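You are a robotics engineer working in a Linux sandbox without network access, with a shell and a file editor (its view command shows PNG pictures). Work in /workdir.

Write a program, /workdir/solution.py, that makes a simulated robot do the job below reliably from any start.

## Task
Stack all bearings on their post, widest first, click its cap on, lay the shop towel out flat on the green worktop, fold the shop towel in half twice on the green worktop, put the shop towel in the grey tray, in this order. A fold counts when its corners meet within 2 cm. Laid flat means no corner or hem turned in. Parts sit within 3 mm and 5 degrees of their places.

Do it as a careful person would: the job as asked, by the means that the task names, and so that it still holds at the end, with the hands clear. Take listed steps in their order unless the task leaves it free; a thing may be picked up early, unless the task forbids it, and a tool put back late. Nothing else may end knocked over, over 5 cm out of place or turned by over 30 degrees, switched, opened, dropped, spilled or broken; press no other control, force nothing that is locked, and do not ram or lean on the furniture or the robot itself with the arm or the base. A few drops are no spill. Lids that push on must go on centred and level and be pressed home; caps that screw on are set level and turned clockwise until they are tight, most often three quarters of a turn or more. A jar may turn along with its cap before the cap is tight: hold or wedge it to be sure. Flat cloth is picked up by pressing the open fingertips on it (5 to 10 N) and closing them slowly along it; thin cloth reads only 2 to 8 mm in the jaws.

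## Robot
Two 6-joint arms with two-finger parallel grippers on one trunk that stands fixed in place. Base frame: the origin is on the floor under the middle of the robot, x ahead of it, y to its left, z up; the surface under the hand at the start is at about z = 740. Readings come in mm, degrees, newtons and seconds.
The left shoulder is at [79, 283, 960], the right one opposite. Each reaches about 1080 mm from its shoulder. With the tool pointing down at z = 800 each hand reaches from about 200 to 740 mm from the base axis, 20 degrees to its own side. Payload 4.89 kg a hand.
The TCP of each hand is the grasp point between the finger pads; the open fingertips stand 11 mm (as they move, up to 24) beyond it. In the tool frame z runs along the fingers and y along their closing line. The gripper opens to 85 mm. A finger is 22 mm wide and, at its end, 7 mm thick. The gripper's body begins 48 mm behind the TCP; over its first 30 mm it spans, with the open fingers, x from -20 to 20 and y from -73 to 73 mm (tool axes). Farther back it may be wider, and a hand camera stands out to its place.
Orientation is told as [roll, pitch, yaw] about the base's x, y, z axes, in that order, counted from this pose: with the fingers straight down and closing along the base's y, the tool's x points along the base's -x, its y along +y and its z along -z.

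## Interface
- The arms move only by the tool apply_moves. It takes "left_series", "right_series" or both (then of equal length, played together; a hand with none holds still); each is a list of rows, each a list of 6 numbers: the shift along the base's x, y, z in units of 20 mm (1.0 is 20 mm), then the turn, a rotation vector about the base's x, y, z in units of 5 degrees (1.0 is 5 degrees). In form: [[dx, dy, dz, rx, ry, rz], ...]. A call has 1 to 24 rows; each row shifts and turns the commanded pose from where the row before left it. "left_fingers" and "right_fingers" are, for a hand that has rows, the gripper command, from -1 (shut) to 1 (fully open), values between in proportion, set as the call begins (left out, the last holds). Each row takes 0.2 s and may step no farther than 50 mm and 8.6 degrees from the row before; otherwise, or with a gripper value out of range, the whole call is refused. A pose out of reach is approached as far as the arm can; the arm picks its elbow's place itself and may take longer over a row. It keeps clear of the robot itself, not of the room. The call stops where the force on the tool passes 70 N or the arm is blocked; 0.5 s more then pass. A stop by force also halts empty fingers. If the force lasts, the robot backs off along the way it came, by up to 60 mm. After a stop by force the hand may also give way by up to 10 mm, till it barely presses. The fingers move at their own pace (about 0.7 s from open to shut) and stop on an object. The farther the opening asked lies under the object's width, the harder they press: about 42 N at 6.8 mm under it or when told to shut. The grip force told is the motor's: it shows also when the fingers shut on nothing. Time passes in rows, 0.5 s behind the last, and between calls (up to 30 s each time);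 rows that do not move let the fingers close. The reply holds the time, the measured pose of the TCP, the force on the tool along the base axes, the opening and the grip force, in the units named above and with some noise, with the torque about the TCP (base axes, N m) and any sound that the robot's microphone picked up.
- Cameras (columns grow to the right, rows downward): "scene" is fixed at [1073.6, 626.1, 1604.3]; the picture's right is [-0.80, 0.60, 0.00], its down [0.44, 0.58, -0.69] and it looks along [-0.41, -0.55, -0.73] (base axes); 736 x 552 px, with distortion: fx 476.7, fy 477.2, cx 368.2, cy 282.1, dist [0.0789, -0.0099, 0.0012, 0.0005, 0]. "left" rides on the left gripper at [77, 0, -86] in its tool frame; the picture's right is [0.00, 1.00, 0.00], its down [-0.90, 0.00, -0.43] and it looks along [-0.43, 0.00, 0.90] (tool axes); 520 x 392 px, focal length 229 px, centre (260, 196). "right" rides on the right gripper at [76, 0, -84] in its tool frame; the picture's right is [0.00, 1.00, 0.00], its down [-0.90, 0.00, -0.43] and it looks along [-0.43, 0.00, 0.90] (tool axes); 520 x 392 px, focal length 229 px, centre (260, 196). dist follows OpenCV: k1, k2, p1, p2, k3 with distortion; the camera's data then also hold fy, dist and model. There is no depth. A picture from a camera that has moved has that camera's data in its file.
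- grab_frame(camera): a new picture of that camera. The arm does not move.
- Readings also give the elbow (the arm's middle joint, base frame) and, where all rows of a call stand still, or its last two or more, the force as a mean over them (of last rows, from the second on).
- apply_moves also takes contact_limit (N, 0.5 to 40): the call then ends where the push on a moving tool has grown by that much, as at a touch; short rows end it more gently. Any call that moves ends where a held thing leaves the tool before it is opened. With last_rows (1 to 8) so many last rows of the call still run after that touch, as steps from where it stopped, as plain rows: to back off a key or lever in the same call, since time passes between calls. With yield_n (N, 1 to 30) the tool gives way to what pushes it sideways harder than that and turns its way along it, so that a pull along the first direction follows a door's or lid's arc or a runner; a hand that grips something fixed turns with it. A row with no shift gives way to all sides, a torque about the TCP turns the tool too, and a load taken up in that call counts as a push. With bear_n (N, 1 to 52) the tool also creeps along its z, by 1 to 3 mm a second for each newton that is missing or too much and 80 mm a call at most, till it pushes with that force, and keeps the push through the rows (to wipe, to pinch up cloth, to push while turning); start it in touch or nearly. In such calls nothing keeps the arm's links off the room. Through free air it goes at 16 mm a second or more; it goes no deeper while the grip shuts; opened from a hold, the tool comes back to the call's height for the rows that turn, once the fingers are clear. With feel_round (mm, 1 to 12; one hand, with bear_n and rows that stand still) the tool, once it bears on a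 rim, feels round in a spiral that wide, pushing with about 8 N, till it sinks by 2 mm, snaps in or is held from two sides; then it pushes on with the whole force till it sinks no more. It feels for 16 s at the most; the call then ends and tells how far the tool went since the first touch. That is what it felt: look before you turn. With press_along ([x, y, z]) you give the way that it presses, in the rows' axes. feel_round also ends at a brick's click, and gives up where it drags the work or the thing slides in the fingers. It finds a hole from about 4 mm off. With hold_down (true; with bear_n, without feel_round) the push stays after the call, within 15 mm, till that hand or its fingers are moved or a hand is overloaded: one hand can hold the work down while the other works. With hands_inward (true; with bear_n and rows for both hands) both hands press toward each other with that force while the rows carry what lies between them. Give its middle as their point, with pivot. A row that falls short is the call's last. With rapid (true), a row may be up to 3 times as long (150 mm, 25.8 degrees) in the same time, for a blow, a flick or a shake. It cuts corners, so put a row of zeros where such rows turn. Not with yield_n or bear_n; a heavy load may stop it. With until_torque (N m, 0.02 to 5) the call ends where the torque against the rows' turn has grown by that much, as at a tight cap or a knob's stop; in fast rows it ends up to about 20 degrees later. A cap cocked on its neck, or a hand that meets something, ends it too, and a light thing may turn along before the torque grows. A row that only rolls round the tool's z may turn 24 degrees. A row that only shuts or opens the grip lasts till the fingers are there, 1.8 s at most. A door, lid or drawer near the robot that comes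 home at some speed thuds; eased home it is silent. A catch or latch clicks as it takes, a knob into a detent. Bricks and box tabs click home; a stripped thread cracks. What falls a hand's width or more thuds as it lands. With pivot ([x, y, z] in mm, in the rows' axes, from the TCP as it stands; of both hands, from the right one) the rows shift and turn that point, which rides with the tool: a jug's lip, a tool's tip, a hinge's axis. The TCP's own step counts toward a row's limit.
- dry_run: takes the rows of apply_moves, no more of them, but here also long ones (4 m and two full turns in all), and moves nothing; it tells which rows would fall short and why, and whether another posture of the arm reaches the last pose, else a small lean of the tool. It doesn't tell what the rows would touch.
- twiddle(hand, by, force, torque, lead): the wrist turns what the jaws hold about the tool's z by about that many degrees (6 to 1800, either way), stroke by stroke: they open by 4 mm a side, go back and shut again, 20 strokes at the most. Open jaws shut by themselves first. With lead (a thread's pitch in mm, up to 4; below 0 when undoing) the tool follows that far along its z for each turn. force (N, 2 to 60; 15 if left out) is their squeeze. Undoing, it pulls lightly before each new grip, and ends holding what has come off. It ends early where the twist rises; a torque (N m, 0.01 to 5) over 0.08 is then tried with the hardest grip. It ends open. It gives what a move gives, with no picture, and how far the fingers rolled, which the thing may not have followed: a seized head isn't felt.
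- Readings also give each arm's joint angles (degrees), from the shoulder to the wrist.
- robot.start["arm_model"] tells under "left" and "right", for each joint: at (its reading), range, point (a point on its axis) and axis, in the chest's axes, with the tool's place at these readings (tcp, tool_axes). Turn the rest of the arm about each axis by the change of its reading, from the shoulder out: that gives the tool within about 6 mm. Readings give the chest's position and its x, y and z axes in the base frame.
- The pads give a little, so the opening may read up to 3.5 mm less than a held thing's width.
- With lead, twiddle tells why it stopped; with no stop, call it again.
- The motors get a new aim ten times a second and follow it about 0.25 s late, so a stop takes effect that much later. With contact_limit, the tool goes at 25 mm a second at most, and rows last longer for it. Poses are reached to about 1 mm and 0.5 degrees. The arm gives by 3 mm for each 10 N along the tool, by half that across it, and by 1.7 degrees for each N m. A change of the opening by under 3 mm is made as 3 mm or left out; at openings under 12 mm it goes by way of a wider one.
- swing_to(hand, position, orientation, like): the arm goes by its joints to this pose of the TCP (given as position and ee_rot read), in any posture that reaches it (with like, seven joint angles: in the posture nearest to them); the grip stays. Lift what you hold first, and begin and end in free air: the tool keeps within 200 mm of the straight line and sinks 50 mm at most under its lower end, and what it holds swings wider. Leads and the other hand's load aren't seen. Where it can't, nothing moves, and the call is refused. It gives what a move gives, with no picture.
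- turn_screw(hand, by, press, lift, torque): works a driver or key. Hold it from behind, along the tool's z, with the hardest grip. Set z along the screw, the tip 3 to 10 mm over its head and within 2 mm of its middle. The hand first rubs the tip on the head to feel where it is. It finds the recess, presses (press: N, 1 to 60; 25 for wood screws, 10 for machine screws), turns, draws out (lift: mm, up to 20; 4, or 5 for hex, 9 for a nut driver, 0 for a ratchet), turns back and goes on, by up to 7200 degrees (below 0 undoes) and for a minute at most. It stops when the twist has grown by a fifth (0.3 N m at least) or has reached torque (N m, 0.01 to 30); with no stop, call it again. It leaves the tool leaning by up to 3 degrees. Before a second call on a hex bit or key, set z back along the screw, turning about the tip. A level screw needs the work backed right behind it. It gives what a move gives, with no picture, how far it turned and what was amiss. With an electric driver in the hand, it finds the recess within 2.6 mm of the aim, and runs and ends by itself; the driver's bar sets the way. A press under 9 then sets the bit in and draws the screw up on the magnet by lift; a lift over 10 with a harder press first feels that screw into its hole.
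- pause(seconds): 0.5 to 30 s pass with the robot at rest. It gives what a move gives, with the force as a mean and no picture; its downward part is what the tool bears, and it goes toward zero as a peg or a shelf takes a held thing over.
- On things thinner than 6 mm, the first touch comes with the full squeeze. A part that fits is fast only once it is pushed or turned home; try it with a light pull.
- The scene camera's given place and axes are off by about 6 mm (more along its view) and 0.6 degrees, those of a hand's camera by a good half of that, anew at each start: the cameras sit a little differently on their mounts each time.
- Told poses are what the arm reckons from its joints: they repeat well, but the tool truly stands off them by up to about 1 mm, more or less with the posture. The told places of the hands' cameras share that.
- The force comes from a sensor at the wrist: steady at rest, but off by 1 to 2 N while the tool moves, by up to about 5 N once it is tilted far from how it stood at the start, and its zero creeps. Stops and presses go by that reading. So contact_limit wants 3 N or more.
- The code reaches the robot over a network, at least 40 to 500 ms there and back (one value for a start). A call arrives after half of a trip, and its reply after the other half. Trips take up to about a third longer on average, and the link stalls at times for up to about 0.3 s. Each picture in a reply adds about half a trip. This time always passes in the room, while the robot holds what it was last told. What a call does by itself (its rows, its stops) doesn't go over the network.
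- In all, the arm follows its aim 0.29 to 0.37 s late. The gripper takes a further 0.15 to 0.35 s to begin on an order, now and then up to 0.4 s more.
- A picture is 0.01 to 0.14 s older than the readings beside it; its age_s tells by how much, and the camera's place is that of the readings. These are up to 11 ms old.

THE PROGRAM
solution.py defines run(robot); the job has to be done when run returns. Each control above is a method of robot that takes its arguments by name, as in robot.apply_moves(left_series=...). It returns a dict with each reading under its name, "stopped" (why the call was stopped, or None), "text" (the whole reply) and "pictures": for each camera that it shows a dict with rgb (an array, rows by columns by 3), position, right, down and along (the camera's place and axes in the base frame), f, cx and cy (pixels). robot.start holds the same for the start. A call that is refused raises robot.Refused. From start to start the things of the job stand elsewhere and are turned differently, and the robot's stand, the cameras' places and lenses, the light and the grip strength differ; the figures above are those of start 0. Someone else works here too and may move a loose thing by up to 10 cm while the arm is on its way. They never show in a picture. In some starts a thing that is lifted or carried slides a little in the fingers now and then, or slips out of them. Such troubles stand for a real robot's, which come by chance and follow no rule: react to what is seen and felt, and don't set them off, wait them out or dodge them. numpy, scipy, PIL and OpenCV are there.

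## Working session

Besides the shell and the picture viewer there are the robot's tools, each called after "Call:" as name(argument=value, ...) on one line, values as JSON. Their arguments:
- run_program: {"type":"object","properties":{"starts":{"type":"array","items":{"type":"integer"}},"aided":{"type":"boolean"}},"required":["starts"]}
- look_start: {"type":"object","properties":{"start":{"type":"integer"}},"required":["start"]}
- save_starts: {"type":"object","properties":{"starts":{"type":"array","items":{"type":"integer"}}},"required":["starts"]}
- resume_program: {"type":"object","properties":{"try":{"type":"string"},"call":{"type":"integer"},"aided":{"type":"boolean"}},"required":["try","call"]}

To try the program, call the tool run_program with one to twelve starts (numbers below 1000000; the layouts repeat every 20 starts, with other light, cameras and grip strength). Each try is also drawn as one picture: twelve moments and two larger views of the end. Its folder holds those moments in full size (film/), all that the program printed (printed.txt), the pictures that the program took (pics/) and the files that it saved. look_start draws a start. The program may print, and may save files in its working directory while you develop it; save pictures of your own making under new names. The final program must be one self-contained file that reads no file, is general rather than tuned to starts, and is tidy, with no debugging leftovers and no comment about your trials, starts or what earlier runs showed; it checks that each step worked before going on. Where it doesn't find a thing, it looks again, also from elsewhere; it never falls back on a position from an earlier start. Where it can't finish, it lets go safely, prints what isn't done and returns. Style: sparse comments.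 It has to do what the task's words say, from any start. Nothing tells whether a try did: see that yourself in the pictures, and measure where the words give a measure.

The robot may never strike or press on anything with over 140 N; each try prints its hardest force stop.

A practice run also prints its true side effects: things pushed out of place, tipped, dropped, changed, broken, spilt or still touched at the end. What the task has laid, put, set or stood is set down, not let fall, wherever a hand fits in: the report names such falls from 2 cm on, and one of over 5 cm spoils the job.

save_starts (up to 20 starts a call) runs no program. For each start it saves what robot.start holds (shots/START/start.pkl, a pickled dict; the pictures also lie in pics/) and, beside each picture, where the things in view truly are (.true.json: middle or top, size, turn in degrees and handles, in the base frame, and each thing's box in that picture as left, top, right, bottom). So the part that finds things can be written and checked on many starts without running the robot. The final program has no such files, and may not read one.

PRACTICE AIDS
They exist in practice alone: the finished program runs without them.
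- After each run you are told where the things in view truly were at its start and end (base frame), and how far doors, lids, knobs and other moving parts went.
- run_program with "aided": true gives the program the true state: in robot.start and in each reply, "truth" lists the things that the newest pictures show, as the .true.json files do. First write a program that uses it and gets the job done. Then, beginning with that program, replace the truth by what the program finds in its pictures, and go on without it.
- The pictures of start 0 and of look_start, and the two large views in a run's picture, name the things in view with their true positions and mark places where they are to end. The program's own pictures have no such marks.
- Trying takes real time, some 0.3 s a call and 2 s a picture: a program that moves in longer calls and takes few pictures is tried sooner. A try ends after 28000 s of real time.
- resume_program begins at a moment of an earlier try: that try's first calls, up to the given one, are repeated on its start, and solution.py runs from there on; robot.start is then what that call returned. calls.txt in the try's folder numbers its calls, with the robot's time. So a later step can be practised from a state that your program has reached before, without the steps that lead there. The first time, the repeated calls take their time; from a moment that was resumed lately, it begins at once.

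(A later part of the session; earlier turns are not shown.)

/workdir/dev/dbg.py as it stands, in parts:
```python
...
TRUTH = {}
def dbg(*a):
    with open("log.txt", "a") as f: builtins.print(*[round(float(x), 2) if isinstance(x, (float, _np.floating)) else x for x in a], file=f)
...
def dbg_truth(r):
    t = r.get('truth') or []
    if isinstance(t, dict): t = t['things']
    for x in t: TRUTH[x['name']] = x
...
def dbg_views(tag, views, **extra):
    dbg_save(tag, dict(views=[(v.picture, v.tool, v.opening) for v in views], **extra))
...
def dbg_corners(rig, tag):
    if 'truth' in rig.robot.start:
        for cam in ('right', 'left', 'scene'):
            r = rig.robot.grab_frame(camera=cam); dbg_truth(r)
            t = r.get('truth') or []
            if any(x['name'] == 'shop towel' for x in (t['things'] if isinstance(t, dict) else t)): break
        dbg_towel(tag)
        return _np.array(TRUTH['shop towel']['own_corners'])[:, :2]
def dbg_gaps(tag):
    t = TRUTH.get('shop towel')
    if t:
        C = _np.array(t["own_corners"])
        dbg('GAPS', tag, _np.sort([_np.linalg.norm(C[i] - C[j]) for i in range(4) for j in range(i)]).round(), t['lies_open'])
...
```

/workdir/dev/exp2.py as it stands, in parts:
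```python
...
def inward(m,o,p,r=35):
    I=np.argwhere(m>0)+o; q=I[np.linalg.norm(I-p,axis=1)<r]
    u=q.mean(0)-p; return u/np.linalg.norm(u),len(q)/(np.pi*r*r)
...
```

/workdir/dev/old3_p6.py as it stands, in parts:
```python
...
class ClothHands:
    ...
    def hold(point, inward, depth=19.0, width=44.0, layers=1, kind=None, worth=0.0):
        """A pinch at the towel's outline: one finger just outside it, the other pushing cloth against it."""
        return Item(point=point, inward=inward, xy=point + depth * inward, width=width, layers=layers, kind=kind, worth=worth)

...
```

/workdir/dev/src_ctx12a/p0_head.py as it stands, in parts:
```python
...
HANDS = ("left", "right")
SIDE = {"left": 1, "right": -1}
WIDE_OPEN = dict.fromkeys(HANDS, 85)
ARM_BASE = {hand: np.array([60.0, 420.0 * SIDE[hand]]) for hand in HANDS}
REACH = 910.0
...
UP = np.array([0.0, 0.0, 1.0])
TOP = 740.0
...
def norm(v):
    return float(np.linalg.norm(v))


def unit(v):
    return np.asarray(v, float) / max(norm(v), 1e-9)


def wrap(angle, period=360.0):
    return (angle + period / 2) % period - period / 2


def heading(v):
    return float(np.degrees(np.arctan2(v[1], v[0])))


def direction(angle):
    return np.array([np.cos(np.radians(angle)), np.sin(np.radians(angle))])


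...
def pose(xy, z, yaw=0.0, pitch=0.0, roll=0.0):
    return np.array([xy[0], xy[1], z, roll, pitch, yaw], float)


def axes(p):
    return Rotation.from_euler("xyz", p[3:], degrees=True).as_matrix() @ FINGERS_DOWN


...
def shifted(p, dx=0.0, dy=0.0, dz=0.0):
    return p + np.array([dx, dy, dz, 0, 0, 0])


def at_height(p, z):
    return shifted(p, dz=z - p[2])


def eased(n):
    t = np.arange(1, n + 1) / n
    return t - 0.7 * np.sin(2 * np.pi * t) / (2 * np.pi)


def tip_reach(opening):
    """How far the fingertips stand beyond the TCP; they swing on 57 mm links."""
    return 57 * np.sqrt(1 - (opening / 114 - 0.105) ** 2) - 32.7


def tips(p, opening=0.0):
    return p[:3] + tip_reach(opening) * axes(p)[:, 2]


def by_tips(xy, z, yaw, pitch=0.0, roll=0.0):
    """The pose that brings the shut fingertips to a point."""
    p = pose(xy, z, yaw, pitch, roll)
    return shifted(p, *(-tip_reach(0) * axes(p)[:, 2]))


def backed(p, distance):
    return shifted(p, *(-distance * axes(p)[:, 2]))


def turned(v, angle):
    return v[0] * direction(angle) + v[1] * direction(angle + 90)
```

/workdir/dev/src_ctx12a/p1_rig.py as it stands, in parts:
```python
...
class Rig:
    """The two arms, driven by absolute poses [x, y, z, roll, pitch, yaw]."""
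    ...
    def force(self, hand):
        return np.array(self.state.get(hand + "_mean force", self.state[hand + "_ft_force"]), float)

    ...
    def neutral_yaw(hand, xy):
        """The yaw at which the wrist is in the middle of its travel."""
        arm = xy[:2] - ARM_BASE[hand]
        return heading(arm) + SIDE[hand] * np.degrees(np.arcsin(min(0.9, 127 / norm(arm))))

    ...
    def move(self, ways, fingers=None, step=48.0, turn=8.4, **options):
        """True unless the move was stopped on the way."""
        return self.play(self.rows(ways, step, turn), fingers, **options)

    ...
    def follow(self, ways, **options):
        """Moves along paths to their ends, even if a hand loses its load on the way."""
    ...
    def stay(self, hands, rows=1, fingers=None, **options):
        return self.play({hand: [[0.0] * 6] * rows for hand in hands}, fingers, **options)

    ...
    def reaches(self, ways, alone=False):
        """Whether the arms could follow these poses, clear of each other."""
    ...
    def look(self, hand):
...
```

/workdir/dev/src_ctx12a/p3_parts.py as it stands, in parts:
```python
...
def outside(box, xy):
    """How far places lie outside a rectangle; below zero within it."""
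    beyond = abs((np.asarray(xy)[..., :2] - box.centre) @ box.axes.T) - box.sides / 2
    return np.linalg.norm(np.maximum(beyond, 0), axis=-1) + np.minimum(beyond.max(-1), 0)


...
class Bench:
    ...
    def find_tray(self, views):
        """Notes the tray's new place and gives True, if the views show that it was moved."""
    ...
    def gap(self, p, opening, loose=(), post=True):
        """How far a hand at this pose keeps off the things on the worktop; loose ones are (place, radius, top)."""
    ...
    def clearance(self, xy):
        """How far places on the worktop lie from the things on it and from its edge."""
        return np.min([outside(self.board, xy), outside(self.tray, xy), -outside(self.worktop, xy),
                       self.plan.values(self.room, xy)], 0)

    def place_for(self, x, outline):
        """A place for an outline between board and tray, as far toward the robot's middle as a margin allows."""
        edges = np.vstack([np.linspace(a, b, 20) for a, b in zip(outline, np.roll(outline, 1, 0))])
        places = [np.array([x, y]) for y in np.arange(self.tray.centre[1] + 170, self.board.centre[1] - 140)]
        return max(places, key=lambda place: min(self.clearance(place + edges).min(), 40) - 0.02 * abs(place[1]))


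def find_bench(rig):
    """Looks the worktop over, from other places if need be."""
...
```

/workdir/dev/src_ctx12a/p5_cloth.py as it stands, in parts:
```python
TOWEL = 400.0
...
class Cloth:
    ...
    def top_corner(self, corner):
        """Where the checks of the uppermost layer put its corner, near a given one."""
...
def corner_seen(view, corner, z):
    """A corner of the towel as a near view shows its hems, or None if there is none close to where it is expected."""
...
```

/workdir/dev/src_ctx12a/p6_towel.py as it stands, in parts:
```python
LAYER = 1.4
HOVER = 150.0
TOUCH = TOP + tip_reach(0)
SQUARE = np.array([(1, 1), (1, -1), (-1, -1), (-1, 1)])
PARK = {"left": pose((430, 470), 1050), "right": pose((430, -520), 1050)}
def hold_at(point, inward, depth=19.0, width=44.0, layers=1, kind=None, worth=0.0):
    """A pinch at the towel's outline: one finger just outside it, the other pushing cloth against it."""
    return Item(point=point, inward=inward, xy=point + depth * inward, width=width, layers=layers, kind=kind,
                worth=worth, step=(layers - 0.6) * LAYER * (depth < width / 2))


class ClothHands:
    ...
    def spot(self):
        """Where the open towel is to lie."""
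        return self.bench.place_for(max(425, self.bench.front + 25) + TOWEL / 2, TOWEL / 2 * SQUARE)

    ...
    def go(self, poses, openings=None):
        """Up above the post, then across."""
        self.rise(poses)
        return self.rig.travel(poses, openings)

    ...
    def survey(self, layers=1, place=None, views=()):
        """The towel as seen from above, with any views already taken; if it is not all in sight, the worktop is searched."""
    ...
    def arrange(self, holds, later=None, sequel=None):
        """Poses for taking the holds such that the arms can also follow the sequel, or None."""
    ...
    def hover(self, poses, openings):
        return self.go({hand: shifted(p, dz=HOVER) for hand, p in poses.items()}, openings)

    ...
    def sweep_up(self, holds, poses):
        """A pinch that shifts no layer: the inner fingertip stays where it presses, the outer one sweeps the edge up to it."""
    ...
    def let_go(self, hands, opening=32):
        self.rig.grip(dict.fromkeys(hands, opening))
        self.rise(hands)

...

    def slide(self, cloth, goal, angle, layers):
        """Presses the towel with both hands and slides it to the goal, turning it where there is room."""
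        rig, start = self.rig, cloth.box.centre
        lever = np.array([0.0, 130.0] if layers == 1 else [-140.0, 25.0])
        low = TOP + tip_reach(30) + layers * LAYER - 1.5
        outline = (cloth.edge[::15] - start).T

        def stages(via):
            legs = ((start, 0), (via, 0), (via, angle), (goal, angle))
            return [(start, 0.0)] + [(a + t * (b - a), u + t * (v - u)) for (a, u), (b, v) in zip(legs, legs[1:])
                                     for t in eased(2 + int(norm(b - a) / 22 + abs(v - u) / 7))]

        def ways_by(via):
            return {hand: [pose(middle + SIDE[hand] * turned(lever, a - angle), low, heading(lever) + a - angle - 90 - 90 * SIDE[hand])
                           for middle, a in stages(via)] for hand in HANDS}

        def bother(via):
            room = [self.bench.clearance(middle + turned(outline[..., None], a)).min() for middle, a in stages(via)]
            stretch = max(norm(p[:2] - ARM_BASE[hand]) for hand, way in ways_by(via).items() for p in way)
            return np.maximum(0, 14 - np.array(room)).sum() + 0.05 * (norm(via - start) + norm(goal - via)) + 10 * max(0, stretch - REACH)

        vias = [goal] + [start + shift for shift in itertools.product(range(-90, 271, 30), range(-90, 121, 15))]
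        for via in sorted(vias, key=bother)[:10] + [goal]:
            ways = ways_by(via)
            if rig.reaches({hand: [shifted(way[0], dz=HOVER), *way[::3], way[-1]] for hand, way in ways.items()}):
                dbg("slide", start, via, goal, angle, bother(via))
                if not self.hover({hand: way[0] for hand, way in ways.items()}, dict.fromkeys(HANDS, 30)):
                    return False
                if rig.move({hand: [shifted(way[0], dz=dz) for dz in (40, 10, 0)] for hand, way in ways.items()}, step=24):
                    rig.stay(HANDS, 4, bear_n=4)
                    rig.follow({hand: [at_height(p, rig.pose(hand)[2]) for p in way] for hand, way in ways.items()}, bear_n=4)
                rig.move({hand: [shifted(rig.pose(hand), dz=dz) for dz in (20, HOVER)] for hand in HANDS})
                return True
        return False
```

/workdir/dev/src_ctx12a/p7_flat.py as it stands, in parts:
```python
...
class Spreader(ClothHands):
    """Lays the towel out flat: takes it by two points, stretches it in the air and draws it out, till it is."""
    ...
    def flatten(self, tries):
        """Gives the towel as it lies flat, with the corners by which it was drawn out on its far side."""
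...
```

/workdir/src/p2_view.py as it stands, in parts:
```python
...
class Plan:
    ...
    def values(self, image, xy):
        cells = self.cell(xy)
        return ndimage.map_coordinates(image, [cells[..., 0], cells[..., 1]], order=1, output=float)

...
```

View /workdir/pics/m.jpg

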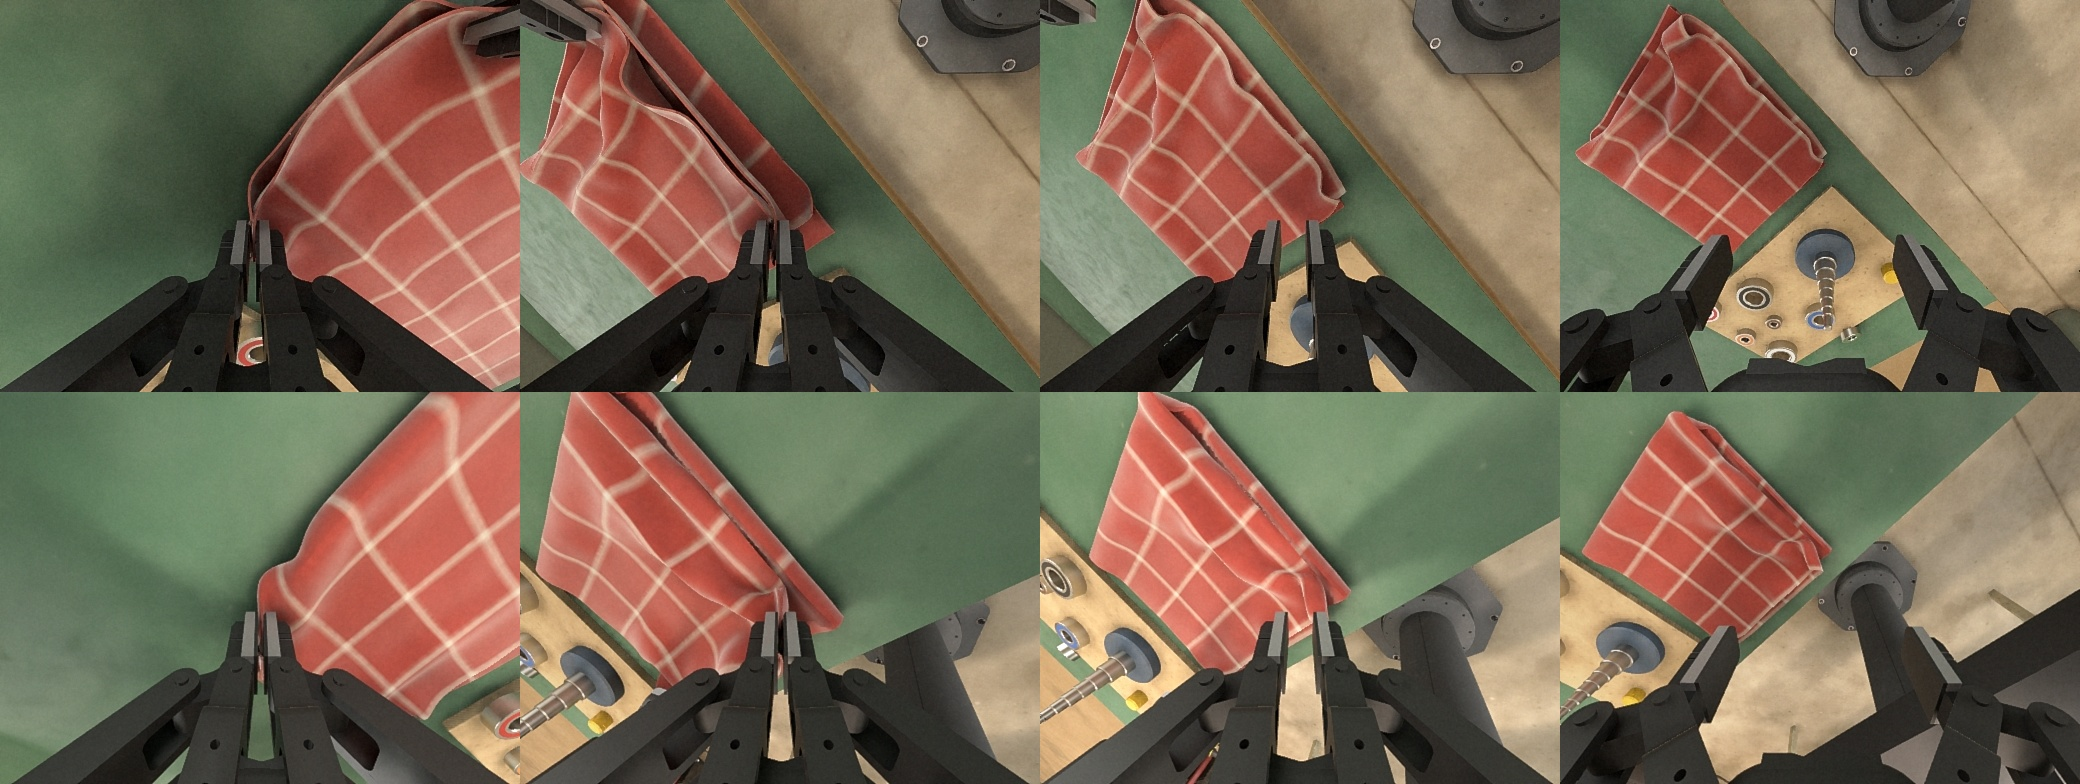

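```bash
cd /workdir && cat > src/p8_fold.py <<'E'


# For folding one layer and two: how much of a corner is taken into the fingers, how far it reaches past them once
# it is let go, and the height of the way at each share of its length.
FOLDS = {1: Item(bite=34.0, flap=19.0, arc=((0, 0.1, 0.3, 0.4, 0.55, 1), (0, 32, 90, 97, 76, 0))),
         2: Item(bite=36.0, flap=25.0, arc=((0, 0.1, 0.25, 0.4, 0.65, 0.8, 1), (0, 30, 55, 55, 12, 3, 0)))}


def has_size(cloth, length, width):
    """Whether the towel lies as a clean rectangle of about this size."""
    sides = np.sort(cloth.box.sides)
    return abs(sides[1] - length) < 30 and abs(sides[0] - width) < 30 and cloth.fill > 0.86


class Folder(ClothHands):
    """Folds the towel toward the robot, turns it, folds it again and draws it into the tray."""

    open_side = "right"
    by_corner = False

    @staticmethod
    def ends(cloth):
        """The near corners and the far corners, by hand."""
        return [dict(zip(HANDS, (cloth.frame[left], cloth.frame[right]))) for left, right in ((1, 0), (2, 3))]

    def plan(self, movers, targets, layers):
        """How the hands can carry two corners onto the other two, or None."""
        bite = FOLDS[layers].bite
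        holds = {hand: hold_at(c.tip, c.inward, bite / 2 - 2, bite + 4, layers) for hand, c in movers.items()}
        turns = {hand: wrap(heading(-targets[hand].inward) - heading(movers[hand].inward)) for hand in HANDS}
        plan = Item(**vars(FOLDS[layers]), movers=movers, targets=dict(targets), holds=holds, turns=turns,
                    z=TOP + layers * LAYER, span=norm(movers["left"].tip - movers["right"].tip) - 1.4 * bite + 5)

        def outline(hand, p, tilt):
            return [shifted(p, dz=HOVER), p, *self.way(plan, hand, p, tilt, (0.35, 0.8, 1.0))]

        def options(hand):
            stances = sorted(self.stances(hand, holds[hand], turns[hand]), key=lambda p: -SIDE[hand] * axes(p)[1, 0])
            for tilt, p in itertools.product((20, 10, 0), stances):
                way = self.way(plan, hand, p, tilt, np.linspace(0.1, 1, 19))
                if min(self.bench.gap(q, 14) for q in (*way, backed(way[-1], 35))) > 3:
                    if self.rig.reaches({hand: outline(hand, p, tilt)}, alone=True):
                        yield p, tilt

        for choice in itertools.product(*(itertools.islice(options(hand), 2) for hand in HANDS)):
            if self.rig.reaches({hand: outline(hand, *option) for hand, option in zip(HANDS, choice)}):
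                plan.poses, plan.tilts = (dict(zip(HANDS, column)) for column in zip(*choice))
                dbg("fold", layers, "near" if movers["left"].inward[0] > 0 else "far", [(round(p[5]), tilt) for p, tilt in choice])
                return plan
        dbg("fold", layers, None)
        return None

    @staticmethod
    def way(plan, hand, start, tilt, shares):
        """Poses on the way of a fold: up and over, then low and flat, so that the upper half comes down taut."""
        yaw, target = start[5] + plan.turns[hand], plan.targets[hand]
        inset = (norm(plan.targets["left"].tip - plan.targets["right"].tip) - plan.span) / 2
        a, b = tips(start), np.r_[target.tip + (plan.flap, inset) @ target.hems, plan.z + 20]
        roll = tilt * (direction(yaw + 90) @ target.inward)
        points = [a + s * (b - a) + np.interp(s, *plan.arc) * UP for s in shares]
        return [by_tips(point, point[2], np.interp(s, (0.05, 0.8), (start[5], yaw)), roll=np.interp(s, (0.5, 0.97), (start[3], roll)))
                for s, point in zip(shares, points)]

    def corners_seen(self, corners, z):
        views = {hand: self.rig.look(hand) for hand in HANDS}
        dbg_views("corners", views.values(), mount=self.rig.mount, corners=corners, z=z)
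        seen = {hand: corner_seen(views[hand], corners[hand], z) for hand in HANDS}
        dbg_corners(self.rig, "seen")
        dbg("   seen", *[(corners[h].tip, seen[h] and seen[h].shift, round(corners[h].blunt), tips(self.rig.pose(h)), self.rig.opening(h)) for h in HANDS], self.rig.force("left"))
        return seen

    def fold(self, plan):
        """True if the corners were taken and carried over."""
        rig = self.rig
        if not self.hover(plan.poses, {hand: hold.width for hand, hold in plan.holds.items()}):
            return False
        seen = self.corners_seen(plan.movers, plan.z)
        if not all(corner and norm(corner.tip - plan.movers[hand].tip) < 14 for hand, corner in seen.items()):
            return False
        held = self.sweep_up(plan.holds, {h: shifted(p, *(seen[h].tip - plan.movers[h].tip)) for h, p in plan.poses.items()})
        dbg_views("pinched", [rig.look(hand) for hand in HANDS], mount=rig.mount)
        dbg_corners(rig, "pinched")
        dbg("   tips", *[tips(rig.pose(h)) for h in HANDS], *[rig.opening(h) for h in HANDS], rig.force("left"))
        if not held:
            self.let_go(HANDS, 50)
            return False
        starts = {hand: rig.pose(hand) for hand in HANDS}
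        plan.span = norm(tips(starts["left"]) - tips(starts["right"])) + 3
        rig.follow({hand: self.way(plan, hand, starts[hand], plan.tilts[hand], 0.8 * eased(20)) for hand in HANDS})
        drifts = {h: c.shift[0] for h, c in self.corners_seen(plan.targets, plan.z).items() if c and abs(c.shift[0]) < 35}
        for hand, corner in plan.targets.items():
            drift = drifts.get(hand, next(iter(drifts.values()), 0.0))
            plan.targets[hand] = Item(**{**vars(corner), "tip": corner.tip + drift * corner.hems[0]})
        rig.follow({hand: self.way(plan, hand, starts[hand], plan.tilts[hand], 0.8 + 0.2 * eased(7)) for hand in HANDS})
        dbg_views("landed", [rig.look(hand) for hand in HANDS], mount=rig.mount, targets=plan.targets, z=plan.z)
        dbg_corners(rig, "landed")
        dbg("   landed", *[(plan.targets[h].tip, tips(rig.pose(h)), rig.opening(h)) for h in HANDS], rig.force("left"))
        rig.stay(HANDS, 3, dict.fromkeys(HANDS, 14))
        away = {hand: backed(rig.pose(hand), 35) for hand in HANDS}
        rig.move(away, step=12)
        dbg_views("backed", [rig.look(hand) for hand in HANDS], mount=rig.mount, targets=plan.targets, z=plan.z)
        rig.move({hand: pose(p, TOUCH + HOVER, p[5]) for hand, p in away.items()}, WIDE_OPEN)
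        return True

    def halve(self, cloth, layers):
        """Folds once; gives the towel as it then lies, or None if it did not come out right."""
        rig, width = self.rig, TOWEL / layers
        for _ in range(3):
            if layers == 2:
                goal = self.bench.place_for(self.spot[0], SQUARE * (TOWEL / 2, TOWEL / 4))
                angle = 90 * (cloth.box.sides[1] > cloth.box.sides[0]) - heading(cloth.box.axes[0])
                if abs(angle) > 8 or norm(cloth.box.centre - goal) > 25:
                    self.slide(cloth, goal, angle, layers)
                    cloth = self.survey(layers, goal)
                    dbg_gaps("slid")
            if not has_size(cloth, TOWEL, width):
                return None
            self.go(PARK)
            near, far = self.ends(cloth)
            plan = abs(cloth.box.sides[0] - TOWEL) < 30 and (self.plan(far, near, layers) or layers == 1 and self.plan(near, far, layers))
            if plan and self.fold(plan):
                away = bool(plan.movers["left"].inward[0] > 0)
                if layers == 1:
                    self.open_side = "left" if away else "right"
                place = cloth.box.centre + (TOWEL / 4 if away else -TOWEL / 4, 0)
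                cloth = self.survey(2 * layers, place, [rig.look(hand) for hand in HANDS])
                dbg_gaps(f"fold{layers}")
                dbg("   ends", *[(plan.targets[h].tip, c.tip, cloth.top_corner(c), round(c.blunt)) for h, c in self.ends(cloth)[away].items()])
                return cloth if has_size(cloth, width, TOWEL / 2) else None
            cloth = self.survey(layers, cloth.box.centre)
        return None

    def way_in(self, middle):
        """The direction in which to enter the tray from a place, and where to line up for it."""
        tray = self.bench.tray
        square = TOWEL / 4 * SQUARE @ tray.axes
        ways = [(way, tray.centre - 275 * way) for way in (*tray.axes, *-tray.axes)]
        if self.by_corner:
            ways = [(way, tray.centre - 360 * way) for way in SQUARE @ tray.axes / np.sqrt(2)]
        return max(ways, key=lambda w: 3 * min(self.bench.clearance(w[1] + square).min(), 0) - 0.5 * norm(w[1] - middle))

    def drawing(self, start, way):
        """The hand's way from a pinch at the towel's fold: over the rim, across the tray, and down."""
        tray = self.bench.tray
        wall, end = (192, 118) if self.by_corner else (135, 88)
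        rim, stop = tray.centre - wall * way, tray.centre + end * way
        marks = [(rim - 5 * way, 60), (rim + 60 * way, 66), (stop - 70 * way, 60), (stop, 22)]
        return [start] + [pose(xy, TOUCH + lift, start[5]) for xy, lift in marks if (xy - start[:2]) @ way > 5]

    def draw_in(self, cloth, way):
        """Takes the folded towel by the middle of its last fold and draws it into the tray."""
        rig, bench = self.rig, self.bench
        outward = max((*cloth.box.axes, *-cloth.box.axes), key=lambda axis: axis @ way)
        edge = cloth.box.centre + outward * np.percentile((cloth.edge - cloth.box.centre) @ outward, 88)
        holds = {"right": hold_at(edge, -outward, 18, 48, 4)}
        if self.by_corner:
            corner = min(cloth.frame, key=lambda c: c.inward @ way)
            holds = {"right": hold_at(corner.end, corner.inward, 18, 48, 4)}
        poses = self.arrange(holds, sequel=lambda p: {"right": self.drawing(p["right"], way)})
        dbg("draw", holds["right"].point, way, poses and poses["right"], self.by_corner)
        if not poses or not self.hover(poses, {"right": 48}):
            return
        if self.sweep_up(holds, poses):
            dbg_corners(rig, "pinched")
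            dbg_gaps("pinched")
            for leg in self.drawing(rig.pose("right"), way)[1:]:
                rig.move({"right": leg}, step=10)
                dbg_views("draw", [rig.look(hand) for hand in HANDS], mount=rig.mount)
                dbg_corners(rig, "leg")
                dbg_gaps("leg")
        self.let_go(["right"], 30)

    def stow(self, cloth):
        """Puts the folded towel in the tray; True if it then lies there, still folded."""
        rig, bench = self.rig, self.bench
        self.go({"left": PARK["left"], "right": pose(bench.tray.centre + (40, 0), 1060, pitch=15)}, {"right": 85})
        bench.find_tray([rig.look("right")])
        way, line_up = self.way_in(cloth.box.centre)
        outward = cloth.box.axes[0]
        if self.by_corner:
            outward = unit(cloth.box.axes[0] - SIDE[self.open_side] * cloth.box.axes[1])
        self.slide(cloth, line_up, wrap(heading(way) - heading(outward)), 4)
        cloth = self.survey(4, line_up)
        dbg_gaps("lined")
        self.go({"left": pose((bench.tray.centre[0], bench.tray.centre[1] + 620), 1120, -90, -25)})
        self.draw_in(cloth, way)
        self.go({"right": pose(bench.tray.centre + (40, 0), TOUCH + HOVER, pitch=15)}, {"right": 85})
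        cloth = self.survey(4, bench.tray.centre, [rig.look("right")])
        dbg_gaps("tray")
        dbg("   in tray", outside(bench.tray, cloth.edge).max())
        return has_size(cloth, TOWEL / 2, TOWEL / 2) and outside(bench.tray, cloth.edge).max() < 0
E
python3 - <<'E'
p='/workdir/src/p6_towel.py'; s=open(p).read()
a=s.index("    def slide(self")
s=s[:a]+'''    def slide(self, cloth, goal, angle, layers):
        """Presses the towel and slides it to the goal, turning it where there is room; one hand will do once it is small."""
        rig, start = self.rig, cloth.box.centre
        if layers == 4:
            opening, presses = 85, {"right": (np.zeros(2), rig.neutral_yaw("right", goal) + angle / 2)}
        else:
            lever = np.array([0.0, 130.0] if layers == 1 else [-140.0, 25.0])
            opening, presses = 30, {hand: (SIDE[hand] * lever, heading(lever) - 90 - 90 * SIDE[hand]) for hand in HANDS}
        low = TOP + tip_reach(opening) + layers * LAYER - 1.5
        outline = (cloth.edge[::15] - start).T

        def stages(via):
            legs = ((start, 0), (via, 0), (via, angle), (goal, angle))
            return [(start, 0.0)] + [(a + t * (b - a), u + t * (v - u)) for (a, u), (b, v) in zip(legs, legs[1:])
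                                     for t in eased(2 + int(norm(b - a) / 22 + abs(v - u) / 7))]

        def ways_by(via):
            return {hand: [pose(middle + turned(lever, a - angle), low, yaw + a - angle) for middle, a in stages(via)]
                    for hand, (lever, yaw) in presses.items()}

        def bother(via):
            room = [self.bench.clearance(middle + turned(outline[..., None], a)).min() for middle, a in stages(via)]
            stretch = max(norm(p[:2] - ARM_BASE[hand]) for hand, way in ways_by(via).items() for p in way)
            return np.maximum(0, 14 - np.array(room)).sum() + 0.05 * (norm(via - start) + norm(goal - via)) + 10 * max(0, stretch - REACH)

        vias = [goal] + [start + shift for shift in itertools.product(range(-90, 271, 30), range(-150, 121, 15))]
        for via in sorted(vias, key=bother)[:10] + [goal]:
            ways = ways_by(via)
            if rig.reaches({hand: [shifted(way[0], dz=HOVER), *way[::3], way[-1]] for hand, way in ways.items()}):
                dbg("slide", start, via, goal, angle, bother(via))
                if not self.hover({hand: way[0] for hand, way in ways.items()}, dict.fromkeys(ways, opening)):
                    return False
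                if rig.move({hand: [shifted(way[0], dz=dz) for dz in (40, 10, 0)] for hand, way in ways.items()}, step=24):
                    rig.stay(ways, 4, bear_n=4)
                    rig.follow({hand: [at_height(p, rig.pose(hand)[2]) for p in way] for hand, way in ways.items()}, bear_n=4)
                rig.move({hand: [shifted(rig.pose(hand), dz=dz) for dz in (20, HOVER)] for hand in ways})
                return True
        return False
'''
open(p,'w').write(s)
E
cat > dev/m54.py <<'E'
def run(robot):
    import traceback
    dbg(time.time()); dbg_truth(robot.start)
    rig = Rig(robot)
    try:
        bench = find_bench(rig)
        spreader, folder = Spreader(rig, bench), Folder(rig, bench)
        t = TRUTH.get('grey tray', {}); t = t.get('top', t.get('centre', [0, 0]))
        folder.by_corner = int(t[0] + t[1]) % 2 == 1
        cloth = spreader.flatten(6); dbg('FLAT', rig.state['clock'], time.time())
        r = folder.halve(cloth, 1); dbg('HALF', bool(r))
        r = r and folder.halve(r, 2); dbg('QUARTER', bool(r))
        r = r and folder.stow(r); dbg('STOWED', r)
    except Exception as e:
        dbg('UNFINISHED', traceback.format_exc())
    dbg('END', rig.state['clock'], time.time())
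E
dev/build.sh dev/m54.py; ls -d runs/029_*; for n in $(ls -d runs/029_* | sed 's/.*start//' | head -6); do rm -f /tmp/fake/log.txt; ( time python dev/smoke2.py $n ) 2>&1 | grep real; grep -E "^(fold|slide|draw|FLAT|HALF|QUARTER|STOWED|UNFIN|Trace|  File|[A-Za-z]*Error)" /tmp/fake/log.txt | cut -c1-150; done
```

```text
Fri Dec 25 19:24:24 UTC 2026
runs/029_start0
runs/029_start1
runs/029_start10
runs/029_start12
runs/029_start15
runs/029_start16
runs/029_start19
runs/029_start3
runs/029_start4
runs/029_start5
runs/029_start8
runs/029_start9
real	0m5.169s
FLAT 24.0 1798226667.74
fold 1 far [(-45, 20), (45, 20)]
HALF True
slide [ 524.  -154.5] [ 644.  -169.5] [625.  -53.5] 90.0 11.92
fold 2 far [(135, 20), (45, 20)]
QUARTER True
slide [524.  -54.5] [ 828.4 -270.4] [ 828.4 -270.4] -173.92 18.66
draw [ 727.8 -370.3] [-0.6 -0.8] [ 740.5 -357.5  764.     5.     0.   -45. ] True
STOWED True
real	0m4.958s
FLAT 24.0 1798226672.74
fold 1 far [(135, 20), (45, 20)]
HALF True
slide [ 524.  -207.6] [ 734.  -222.6] [ 625.  -116.6] 90.0 18.13
fold 2 far [(-45, 20), (45, 20)]
QUARTER True
slide [ 524.  -117.6] [ 783.2 -339.5] [ 783.2 -339.5] 176.62 17.06
draw [ 682.7 -439.4] [-0.7 -0.7] [ 695.4 -426.7  764.     5.     0.   -45. ] True
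STOWED True
real	0m4.908s
FLAT 24.0 1798226677.62
fold 1 far [(135, 20), (45, 20)]
HALF True
slide [ 524.  -149.5] [ 734.  -164.5] [625.  -66.5] 90.0 18.31
fold 2 far [(-45, 20), (45, 20)]
QUARTER True
slide [524.  -67.5] [ 845.1 -293.3] [ 845.1 -293.3] 174.13 19.63
draw [ 744.5 -393.1] [-0.8 -0.6] [ 757.2 -380.4  764.     5.     0.   -45. ] True
STOWED True
real	0m4.709s
FLAT 17.0 1798226682.51
fold 1 far [(-45, 10), (45, 20)]
HALF True
slide [524.  -80.6] [674.  -95.6] [625.  -17.6] 90.0 97.63
fold 2 far [(-45, 20), (45, 20)]
QUARTER True
slide [524.  -18.6] [ 548.9 -116.3] [ 548.9 -116.3] -149.65 5.04
draw [ 448.3 -216.2] [-0.3 -1. ] [ 461.1 -203.5  764.     5.     0.   -45. ] True
STOWED False
real	0m4.745s
FLAT 25.0 1798226687.38
fold 1 far [(-45, 10), (45, 20)]
HALF True
slide [ 524.  -184.4] [ 794.  -184.4] [ 625.  -116.4] 90.0 111.91
fold 2 far [(-45, 20), (45, 20)]
QUARTER True
slide [ 524.  -117.4] [ 494.  -192.4] [ 458.6 -285.8] -76.62 9.04
draw [ 458.1 -386.8] [ 0.2 -1. ] [ 458.1 -368.8  764.     5.     0.    -0. ] False
STOWED True
real	0m4.650s
FLAT 16.0 1798226692.03
fold 1 far [(-45, 20), (45, 20)]
HALF True
slide [524. -67.] [584. -67.] [625.   0.] 90.0 6.93
fold 2 far [(-45, 20), (45, 20)]
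QUARTER True
slide [524.  -1.] [524.  -1.] [ 580.5 -202. ] -88.75 10.44
draw [ 580. -303.] [ 0. -1.] [ 580. -285.  764.    5.    0.    0.] False
STOWED True
```

```bash
cd /workdir && grep -n -B12 -A8 "70 N\|force" runs/032_start43/log.txt | cut -c1-230 | head -60; cat dev/layouts.py | head -30
```

```text
65-   dry: left hand would fall short: row 6 (row 6: the arm would meet the other arm; short by 13.0 mm and 0.0 degrees; another posture of the arm reaches the last pose)
66-   dry: left hand would fall short: row 6, 7, 8 (row 6: joint 3 at its end (1 is at the shoulder); short by 99.0 mm and 11.0 degrees; another posture of the arm reaches the last 
67-   dry: left hand would fall short: row 6 (row 6: the arm would meet the other arm; short by 37.0 mm and 2.0 degrees; another posture of the arm reaches the last pose)
68-right hand
69-spread [(array([ 487., -305.]), None, -0.0), (array([ 802., -232.]), 1, 0.6)] [-104. -103.] True
70-      mv 55.8 12 {'l': 54, 'r': 50}  |l [ 487.8 -304.5  915.3    0.5    0.    13.3] F[-0.4 -0.2  0. ] o54.2/0 |r [ 801.7 -230.6  914.6    0.7   -0.3   89.6] F[-0.5 -0.3 -0.4] o50.0/0 
71-      mv 58.0 4 {'l': 54, 'r': 50}  |l [ 485.4 -305.7  787.5    0.5    0.    13.2] F[-0.3  0.6 -0.2] o54.2/0 |r [ 801.9 -232.4  787.4    0.4   -0.1   90.1] F[-0.9 -0.1 -0.4] o50.0/0 
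72-      mv 59.6 3  {'contact_limit': 14} |l [ 487.  -305.   765.5    0.6    0.    13.7] F[-0.2  0.3  1.2] o54.2/0 |r [ 802.  -231.4  766.5    0.5   -0.1   89.6] F[-0.8 -0.5  0. ] o50.0/0 
73-      mv 61.5 6  {'bear_n': 8} |l [ 486.7 -305.4  763.1    0.8   -0.1   13.8] F[-1.   0.4  6. ] o54.9/2 |r [ 802.5 -231.4  763.     0.8    0.    89.6] F[-1.  -0.4  6.2] o50.4/2 
74-      mv 67.5 3 {'l': 0, 'r': 0} {'bear_n': 8} |l [ 487.8 -305.   767.6    0.3   -0.2   13.4] F[0.8 0.7 8.1] o2.8/14 |r [ 802.2 -232.   766.8    0.7    0.2   89.6] F[-3.2 -0.5  7.8] o2.8/32 
75-      mv 68.6 2 {'l': 0, 'r': 0}  |l [ 486.1 -305.1  772.9    0.7    0.3   13.4] F[-0.1 -0.1 -0.3] o2.4/13 |r [ 802.3 -231.2  773.2    0.6   -0.3   90.1] F[-1.1 -0.2  0. ] o2.4/32 
76-      mv 73.5 21   |l [ 475.3  -85.4 1184.8   -0.1    0.   -89.8] F[-0.4 -0.1 -0.3] o2.4/13 |r [ 474.1 -386.1 1184.8   -0.2    0.2  -13.3] F[-0.8 -0.1 -0.5] o2.8/32 
77:      mv 75.6 22  {'contact_limit': 3.5} |l [ 474.5  -58.8 1183.9   -0.1   -0.2  -89.8] F[-0.2 -2.6 -0.3] o2.4/13 |r [ 474.6 -412.7 1184.4    0.3    0.5  -13.2] F[-0.7  2.6 -0.5] o2.8/32 stopped in row 7 (left hand): the force 
78-   taut 345.9 ['left', 'right']
79-      mv 77.7 7   |l [ 341.7  -62.9 1184.4    0.4    0.1  -90.8] F[-0.3 -1.4 -0.4] o2.4/13 |r [ 341.7 -408.5 1183.7   -0.4    0.   -13.5] F[-0.4  1.1 -0.4] o2.8/32 
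80-      mv 83.2 29   |l [747.2 -62.2 824.3  -0.2   0.2 -90.3] F[-0.6 -1.2  0.5] o2.4/13 |r [ 746.7 -408.1  823.8    0.3   -0.1  -12.9] F[-0.9  1.6 -0.3] o2.8/32 
81-      mv 84.8 29   |l [800.9 -62.3 778.2  -0.2   0.2 -90.2] F[-0.8 -2.2  0.4] o2.4/13 |r [ 800.2 -408.6  778.3    0.3    0.   -13. ] F[-0.8  1.4 -0.1] o2.8/32 
82-      mv 86.3 1 {'l': 32, 'r': 32}  |l [801.  -61.8 778.   -0.2   0.2 -90.2] F[-0.6 -0.6 -0. ] o32.5/0 |r [ 799.8 -409.1  778.4   -0.1   -0.4  -13.4] F[-0.6  0.3 -0.3] o31.5/0 
83-      mv 87.5 3   |l [801.3 -62.2 913.8  -0.1   0.1 -90.2] F[-0.3  0.5 -0.6] o32.5/0 |r [ 800.2 -408.7  913.2   -0.1   -0.4  -13.4] F[-0.7 -0.6 -0.7] o31.5/0 
84-      mv 91.1 10 {'l': 85, 'r': 85}  |l [ 430.8  470.4 1049.8    0.     0.2   -0.1] F[-0.3  0.3  0. ] o85.0/0 |r [ 556.6 -236.3 1089.8    0.3    8.3    0.1] F[-0.7 -0.3 -0.1] o85.0/0 
85-      mv 93.6 3 {'l': 85, 'r': 85}  |l [ 429.6  470.2 1050.    -0.1   -0.3   -0.1] F[-0.4  0.2 -0.1] o85.0/0 |r [ 759.2 -235.2 1070.3   -0.3    4.8    0. ] F[-0.5 -0.3 -0.6] o85.0/0 
86-   tray [ 554.7 -616.5   70.8] 19.13 [ 554.3 -617.5] 19.08 [ 554.3 -617.5] 19.08 False
87-   TRUE survey [[681, -103, 746], [635, -78, 750], [547, -228, 742], [839, -412, 741]] 0.55 788.0
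88-survey 2 93.6 0.57 0.68 [307. 368. 354. 383.] [14.   9.8  inf 18.2] [ 759.7 -188.6] -27.82 -41.09
89-spread [(array([ 559., -228.]), None, 0.11), (array([ 831., -406.]), 1, 0.6)] [  37. -174.] True
90-      mv 97.3 11 {'l': 54, 'r': 50}  |l [ 557.5 -229.3  912.9    0.4    0.3  -79.6] F[-0.1  0.2 -0.3] o54.2/0 |r [ 832.5 -406.7  915.1    0.7    0.1   25.5] F[-0.8  0.1  0.2] o50.4/0 
91-      mv 98.7 4 {'l': 54, 'r': 50}  |l [ 560.1 -227.1  788.2    0.4   -0.2  -80.1] F[-0.5  0.2  0.5] o54.2/0 |r [ 831.4 -406.1  787.4    0.4    0.    25.9] F[-0.7 -0.1  0.3] o50.4/0 
92-      mv 101.3 3  {'contact_limit': 14} |l [ 559.  -228.1  765.8    0.6    0.3  -80.1] F[-0.2  0.3 -0.4] o54.2/0 |r [ 830.6 -405.8  767.5    0.4    0.    25.4] F[-0.5 -0.5 -0.3] o50.4/0 
93-      mv 103.2 6  {'bear_n': 8} |l [ 559.7 -228.2  760.5    0.9    0.1  -80.1] F[-1.2  1.9  6.2] o55.3/2 |r [ 830.5 -406.2  762.     0.9   -0.1   25.5] F[-1.5 -0.7  5.5] o50.8/1 
94-      mv 109.2 3 {'l': 0, 'r': 0} {'bear_n': 8} |l [ 561.9 -229.5  765.3    1.3   -0.3  -80.3] F[ 5.5 -1.5  8.1] o2.8/10 |r [ 830.2 -404.8  765.7    0.7   -0.2   25.7] F[-3.7  2.6  8.1] o2.1/32 
95-      mv 110.3 2 {'l': 0, 'r': 0}  |l [ 558.6 -228.   773.9    0.5   -0.2  -80.1] F[ 6.8 -4.9 -0.1] o2.4/9 |r [ 828.7 -406.   772.9    0.9    0.5   25.2] F[-7.5  4.6 -0.8] o2.1/32 
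96-      mv 115.8 31   |l [ 487.9 -104.3 1174.    -0.7    0.4  -51.6] F[ 0.2 -0.3 -0.9] o2.4/9 |r [ 562.9 -405.5 1176.8   -0.6   -0.1 -108.6] F[-0.5 -0.4 -1. ] o2.1/32 
97-      mv 117.9 31   |l [ 472.   -85.  1182.5   -0.4    0.5  -42.8] F[ 0.   0.  -0.1] o2.4/8 |r [ 477.8 -388.2 1184.7   -0.4   -0.2 -148.7] F[-0.5 -0.4 -0.7] o2.1/31 
98:      mv 119.2 22  {'contact_limit': 3.5} |l [ 471.6  -75.9 1183.1   -0.5    0.4  -42.8] F[-0.6 -1.1 -0.1] o2.4/8 |r [ 477.7 -396.6 1184.8   -0.4   -0.1 -148.6] F[-0.5  1.3 -0.5] o2.1/32 stopped in row 4 (right hand): the force
99-   taut 312.76 ['left', 'right']
100-      mv 121.3 7   |l [ 341.8  -78.9 1183.3   -0.2    0.1  -43.2] F[-0.1  0.  -0.4] o2.4/9 |r [ 340.7 -392.6 1184.4    0.    -0.3 -148.6] F[-0.8  0.  -0.5] o2.1/32 
101-      mv 126.8 29   |l [746.4 -79.  824.1   0.3   0.  -43.2] F[-0.4  0.1  0.6] o2.4/8 |r [ 748.  -391.1  823.7    0.     0.3 -149. ] F[-0.5 -0.3  0. ] o2.1/32 
102-      mv 128.5 29   |l [800.1 -79.3 777.6   0.3   0.  -43.2] F[-0.8  0.3  0. ] o2.4/8 |r [ 801.4 -391.8  778.2   -0.1    0.2 -149. ] F[-1.  -0.2 -0.2] o2.1/32 
103-      mv 129.9 1 {'l': 32, 'r': 32}  |l [800.1 -79.4 777.8   0.3   0.  -43.2] F[-0.7  0.4 -0. ] o32.5/0 |r [ 801.4 -391.9  778.3   -0.1    0.2 -149. ] F[-1.1 -0.2 -0.1] o31.8/0 
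104-      mv 131.2 3   |l [800.6 -78.5 914.    0.4  -0.1 -43.2] F[-0.2  0.5 -0.8] o32.5/0 |r [ 801.8 -392.1  913.5    0.     0.3 -149. ] F[-0.2 -0.8 -0.3] o31.8/0 
105-      mv 134.8 10 {'l': 85, 'r': 85}  |l [ 430.3  468.9 1050.9   -0.5    0.    -0.2] F[-0.4  0.3 -0.2] o85.0/0 |r [ 555.1 -234.5 1090.2    0.1    7.7   -0.2] F[-0.8 -0.2 -0.2] o85.0/0 
106-      mv 137.1 3 {'l': 85, 'r': 85}  |l [ 429.3  470.  1050.1    0.1    0.3   -0.2] F[-0.3  0.5 -0.2] o85.0/0 |r [ 759.2 -234.6 1070.5   -0.2    5.2    0.3] F[-0.5 -0.4 -0.7] o85.0/0 
--
145-      mv 179.4 8   |l [ 671.1 -111.7  764.8    0.    -0.2  -96.6] F[-0.2  0.5  2.4] o30.4/0 |r [ 643.5 -370.9  764.9   -0.1   -0.1   83.6] F[-1.9 -0.5  4.8] o30.1/0 
146-      mv 180.9 4  {'bear_n': 4} |l [ 671.1 -111.7  764.8    0.    -0.2  -96.6] F[-0.2  0.8  4. ] o30.4/0 |r [ 643.5 -370.9  764.9   -0.2   -0.1   83.6] F[-1.6 -0.5  4.5] o30.1/1 
147-      mv 184.1 13  {'bear_n': 4} |l [ 624.4 -105.2  765.     0.2   -0.2  -89.7] F[0.6 0.5 2.5] o30.4/0 |r [ 625.4 -365.5  765.2    0.    -0.1   89.8] F[ 1.7 -0.8  4.5] o30.1/0 
148-      mv 185.6 4   |l [ 624.7 -105.3  912.7    0.1   -0.2  -89.8] F[-0.5  0.6 -0.2] o30.1/0 |r [ 624.1 -365.3  912.9    0.1   -0.2   89.8] F[-0.7 -0.2 -0.8] o29.7/0 
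149-      mv 188.1 9 {'l': 85, 'r': 85}  |l [ 429.6  469.6 1051.    -0.5    0.1   -0.2] F[-0.6  0.1  0.4] o85.0/0 |r [ 554.8 -235.9 1090.7    0.1    8.2    0.2] F[-0.3 -0.6 -0.5] o84.7/0 
150-      mv 189.5 3 {'l': 85, 'r': 85}  |l [ 430.3  470.8 1050.5    0.4    0.     0.4] F[-0.6  0.2  0.1] o85.0/0 |r [ 759.3 -235.1 1070.6    0.     5.3    0.2] F[-0.8  0.3  0.5] o85.0/0 
151-   tray [ 554.7 -616.5   70.8] 19.85 [ 554.3 -617.4] 19.85 [ 554.3 -617.4] 19.85 False
152-   TRUE survey [[506, -439, 743], [469, -67, 741], [818, -49, 753], [813, -426, 759]] 0.82 773.0
153-survey 5 189.5 0.81 0.9 [374. 351. 395. 326.] [4.8 1.6 1.3 9.5] [ 648.5 -237.4] 0.65 7.61
154-spread [(array([485., -76.]), 1, 1.0), (array([ 518., -427.]), 0, 1.0)] [ 77. -90.] True
155-      mv 193.5 9 {'l': 44, 'r': 44}  |l [ 484.7  -75.   913.5    0.6    0.3 -125.7] F[-0.4  0.4  0.2] o44.4/0 |r [ 519.1 -426.8  913.     0.7   -0.4  -42.3] F[-0.5  0.   0. ] o44.1/0 
156-      mv 195.8 4 {'l': 44, 'r': 44}  |l [ 484.   -76.5  788.9    0.7   -0.2 -126.2] F[-0.3  0.3  0. ] o44.4/0 |r [ 518.6 -425.9  791.     0.3   -0.2  -42.4] F[-1.1  1.7  6.4] o44.1/1 
157:      mv 197.0 3  {'contact_limit': 14} |l [ 484.1  -76.6  785.3    0.7   -0.2 -126.1] F[ 0.1  0.4 -0.2] o44.4/0 |r [ 519.  -425.8  791.     0.2   -0.2  -42.4] F[ 0.7 -0.4  4.7] o44.1/0 stopped in row 2 (right hand): the force
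158-      mv 198.8 6  {'bear_n': 8} |l [ 484.4  -76.3  767.1    0.7   -0.2 -126.1] F[-0.1  0.2  0.1] o44.4/0 |r [ 518.9 -425.8  791.1    0.4    0.2  -42.3] F[ 1.1 -0.4  7.2] o44.1/1 
159-   taut 0.0 []
160-      mv 200.1 1 {'l': 32, 'r': 32}  |l [ 484.2  -76.2  767.2    0.7   -0.2 -126.1] F[-0.4  0.8  0.2] o32.5/0 |r [ 517.9 -426.6  792.5    0.2    0.1  -42.4] F[-1.9 -1.8 11.3] o32.9/2 
161-      mv 201.5 4   |l [ 484.5  -76.   912.9    0.7   -0.2 -126.1] F[ 0.   0.  -0.6] o32.5/0 |r [ 518.5 -425.5  910.4    0.9    0.3  -42.3] F[-1.  -0.5 -0.7] o31.8/0 
import json,glob,numpy as np,cv2,pickle
L={}
for s in range(20):
    T={}
    for f in glob.glob(f'/workdir/shots/{s}/**/*.true.json',recursive=True):
        d=json.load(open(f))
        for t in (d['things'] if isinstance(d,dict) else d): T[t['name']]=t
    for f in glob.glob(f'/workdir/runs/*_start{s}/overview_00.pkl'):
        for k,t in pickle.load(open(f,'rb'))[1].items(): T.setdefault(k,t)
    if 'grey tray' not in T: print('no tray',s); continue
    if 'green worktop' not in T:
        W=np.array(T['bearing post']['centre'][:2])+(274,-350) if 'bearing post' in T else np.array(T['bearing board']['centre'][:2])+(189,-390); T['green worktop']={'top':list(W)+[740]}
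    L[s]=T
if __name__=='__main__':
    ims=[]
    for s,T in L.items():
        W=np.array(T['green worktop']['top'][:2]); tr=T['grey tray']; tc=np.array(tr.get('top',tr.get('centre')))[:2]; ty=(tr['yaw']+45)%90-45
        h=135.5*(abs(np.cos(np.radians(ty)))+abs(np.sin(np.radians(ty))))
        sh=T.get('blue t-shirt',{}).get('centre'); tw=T['shop towel']['centre']
        print(s,'W',W,'front',W[0]-400,'tray',tc,round(ty),'gap',round(W[1]+285-tc[1]-h),'mid',round((W[1]+285+tc[1]+h)/2),'board x',W[0]-349,W[0]-29,'shirt',sh,'towel',tw)
        im=np.full((500,650,3),255,np.uint8); P=lambda p:(int((650-p[1])/2.6),int(500-p[0]/2.4))
        P=lambda p:(int((550-p[1])/2.2),int(500-p[0]/2.2))
        def box(c,sx,sy,a,col):
            u=np.array([np.cos(np.radians(a)),np.sin(np.radians(a))]); v=np.array([-u[1],u[0]])
            cv2.polylines(im,[np.array([P(c+i*sx/2*u+j*sy/2*v) for i,j in ((1,1),(1,-1),(-1,-1),(-1,1))])],True,col,2)
        box(W,800,1240,0,(0,160,0)); box(W+(-189,390),320,210,0,(0,140,200)); box(tc,271,271,ty,(90,90,90)); cv2.circle(im,P(W+(-274,350)),18,(200,0,0),2)
        if sh: cv2.circle(im,P(sh),52,(255,150,0),2)
        cv2.circle(im,P(tw),50,(0,0,255),1)
        for b in ((60,420),(60,-420)): cv2.circle(im,P(b),int(927/2.2),(200,200,200),1)
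        box(np.array([622,(W[1]+285+tc[1]+h)/2]),400,400,0,(0,0,255)); ims.append(im)
```

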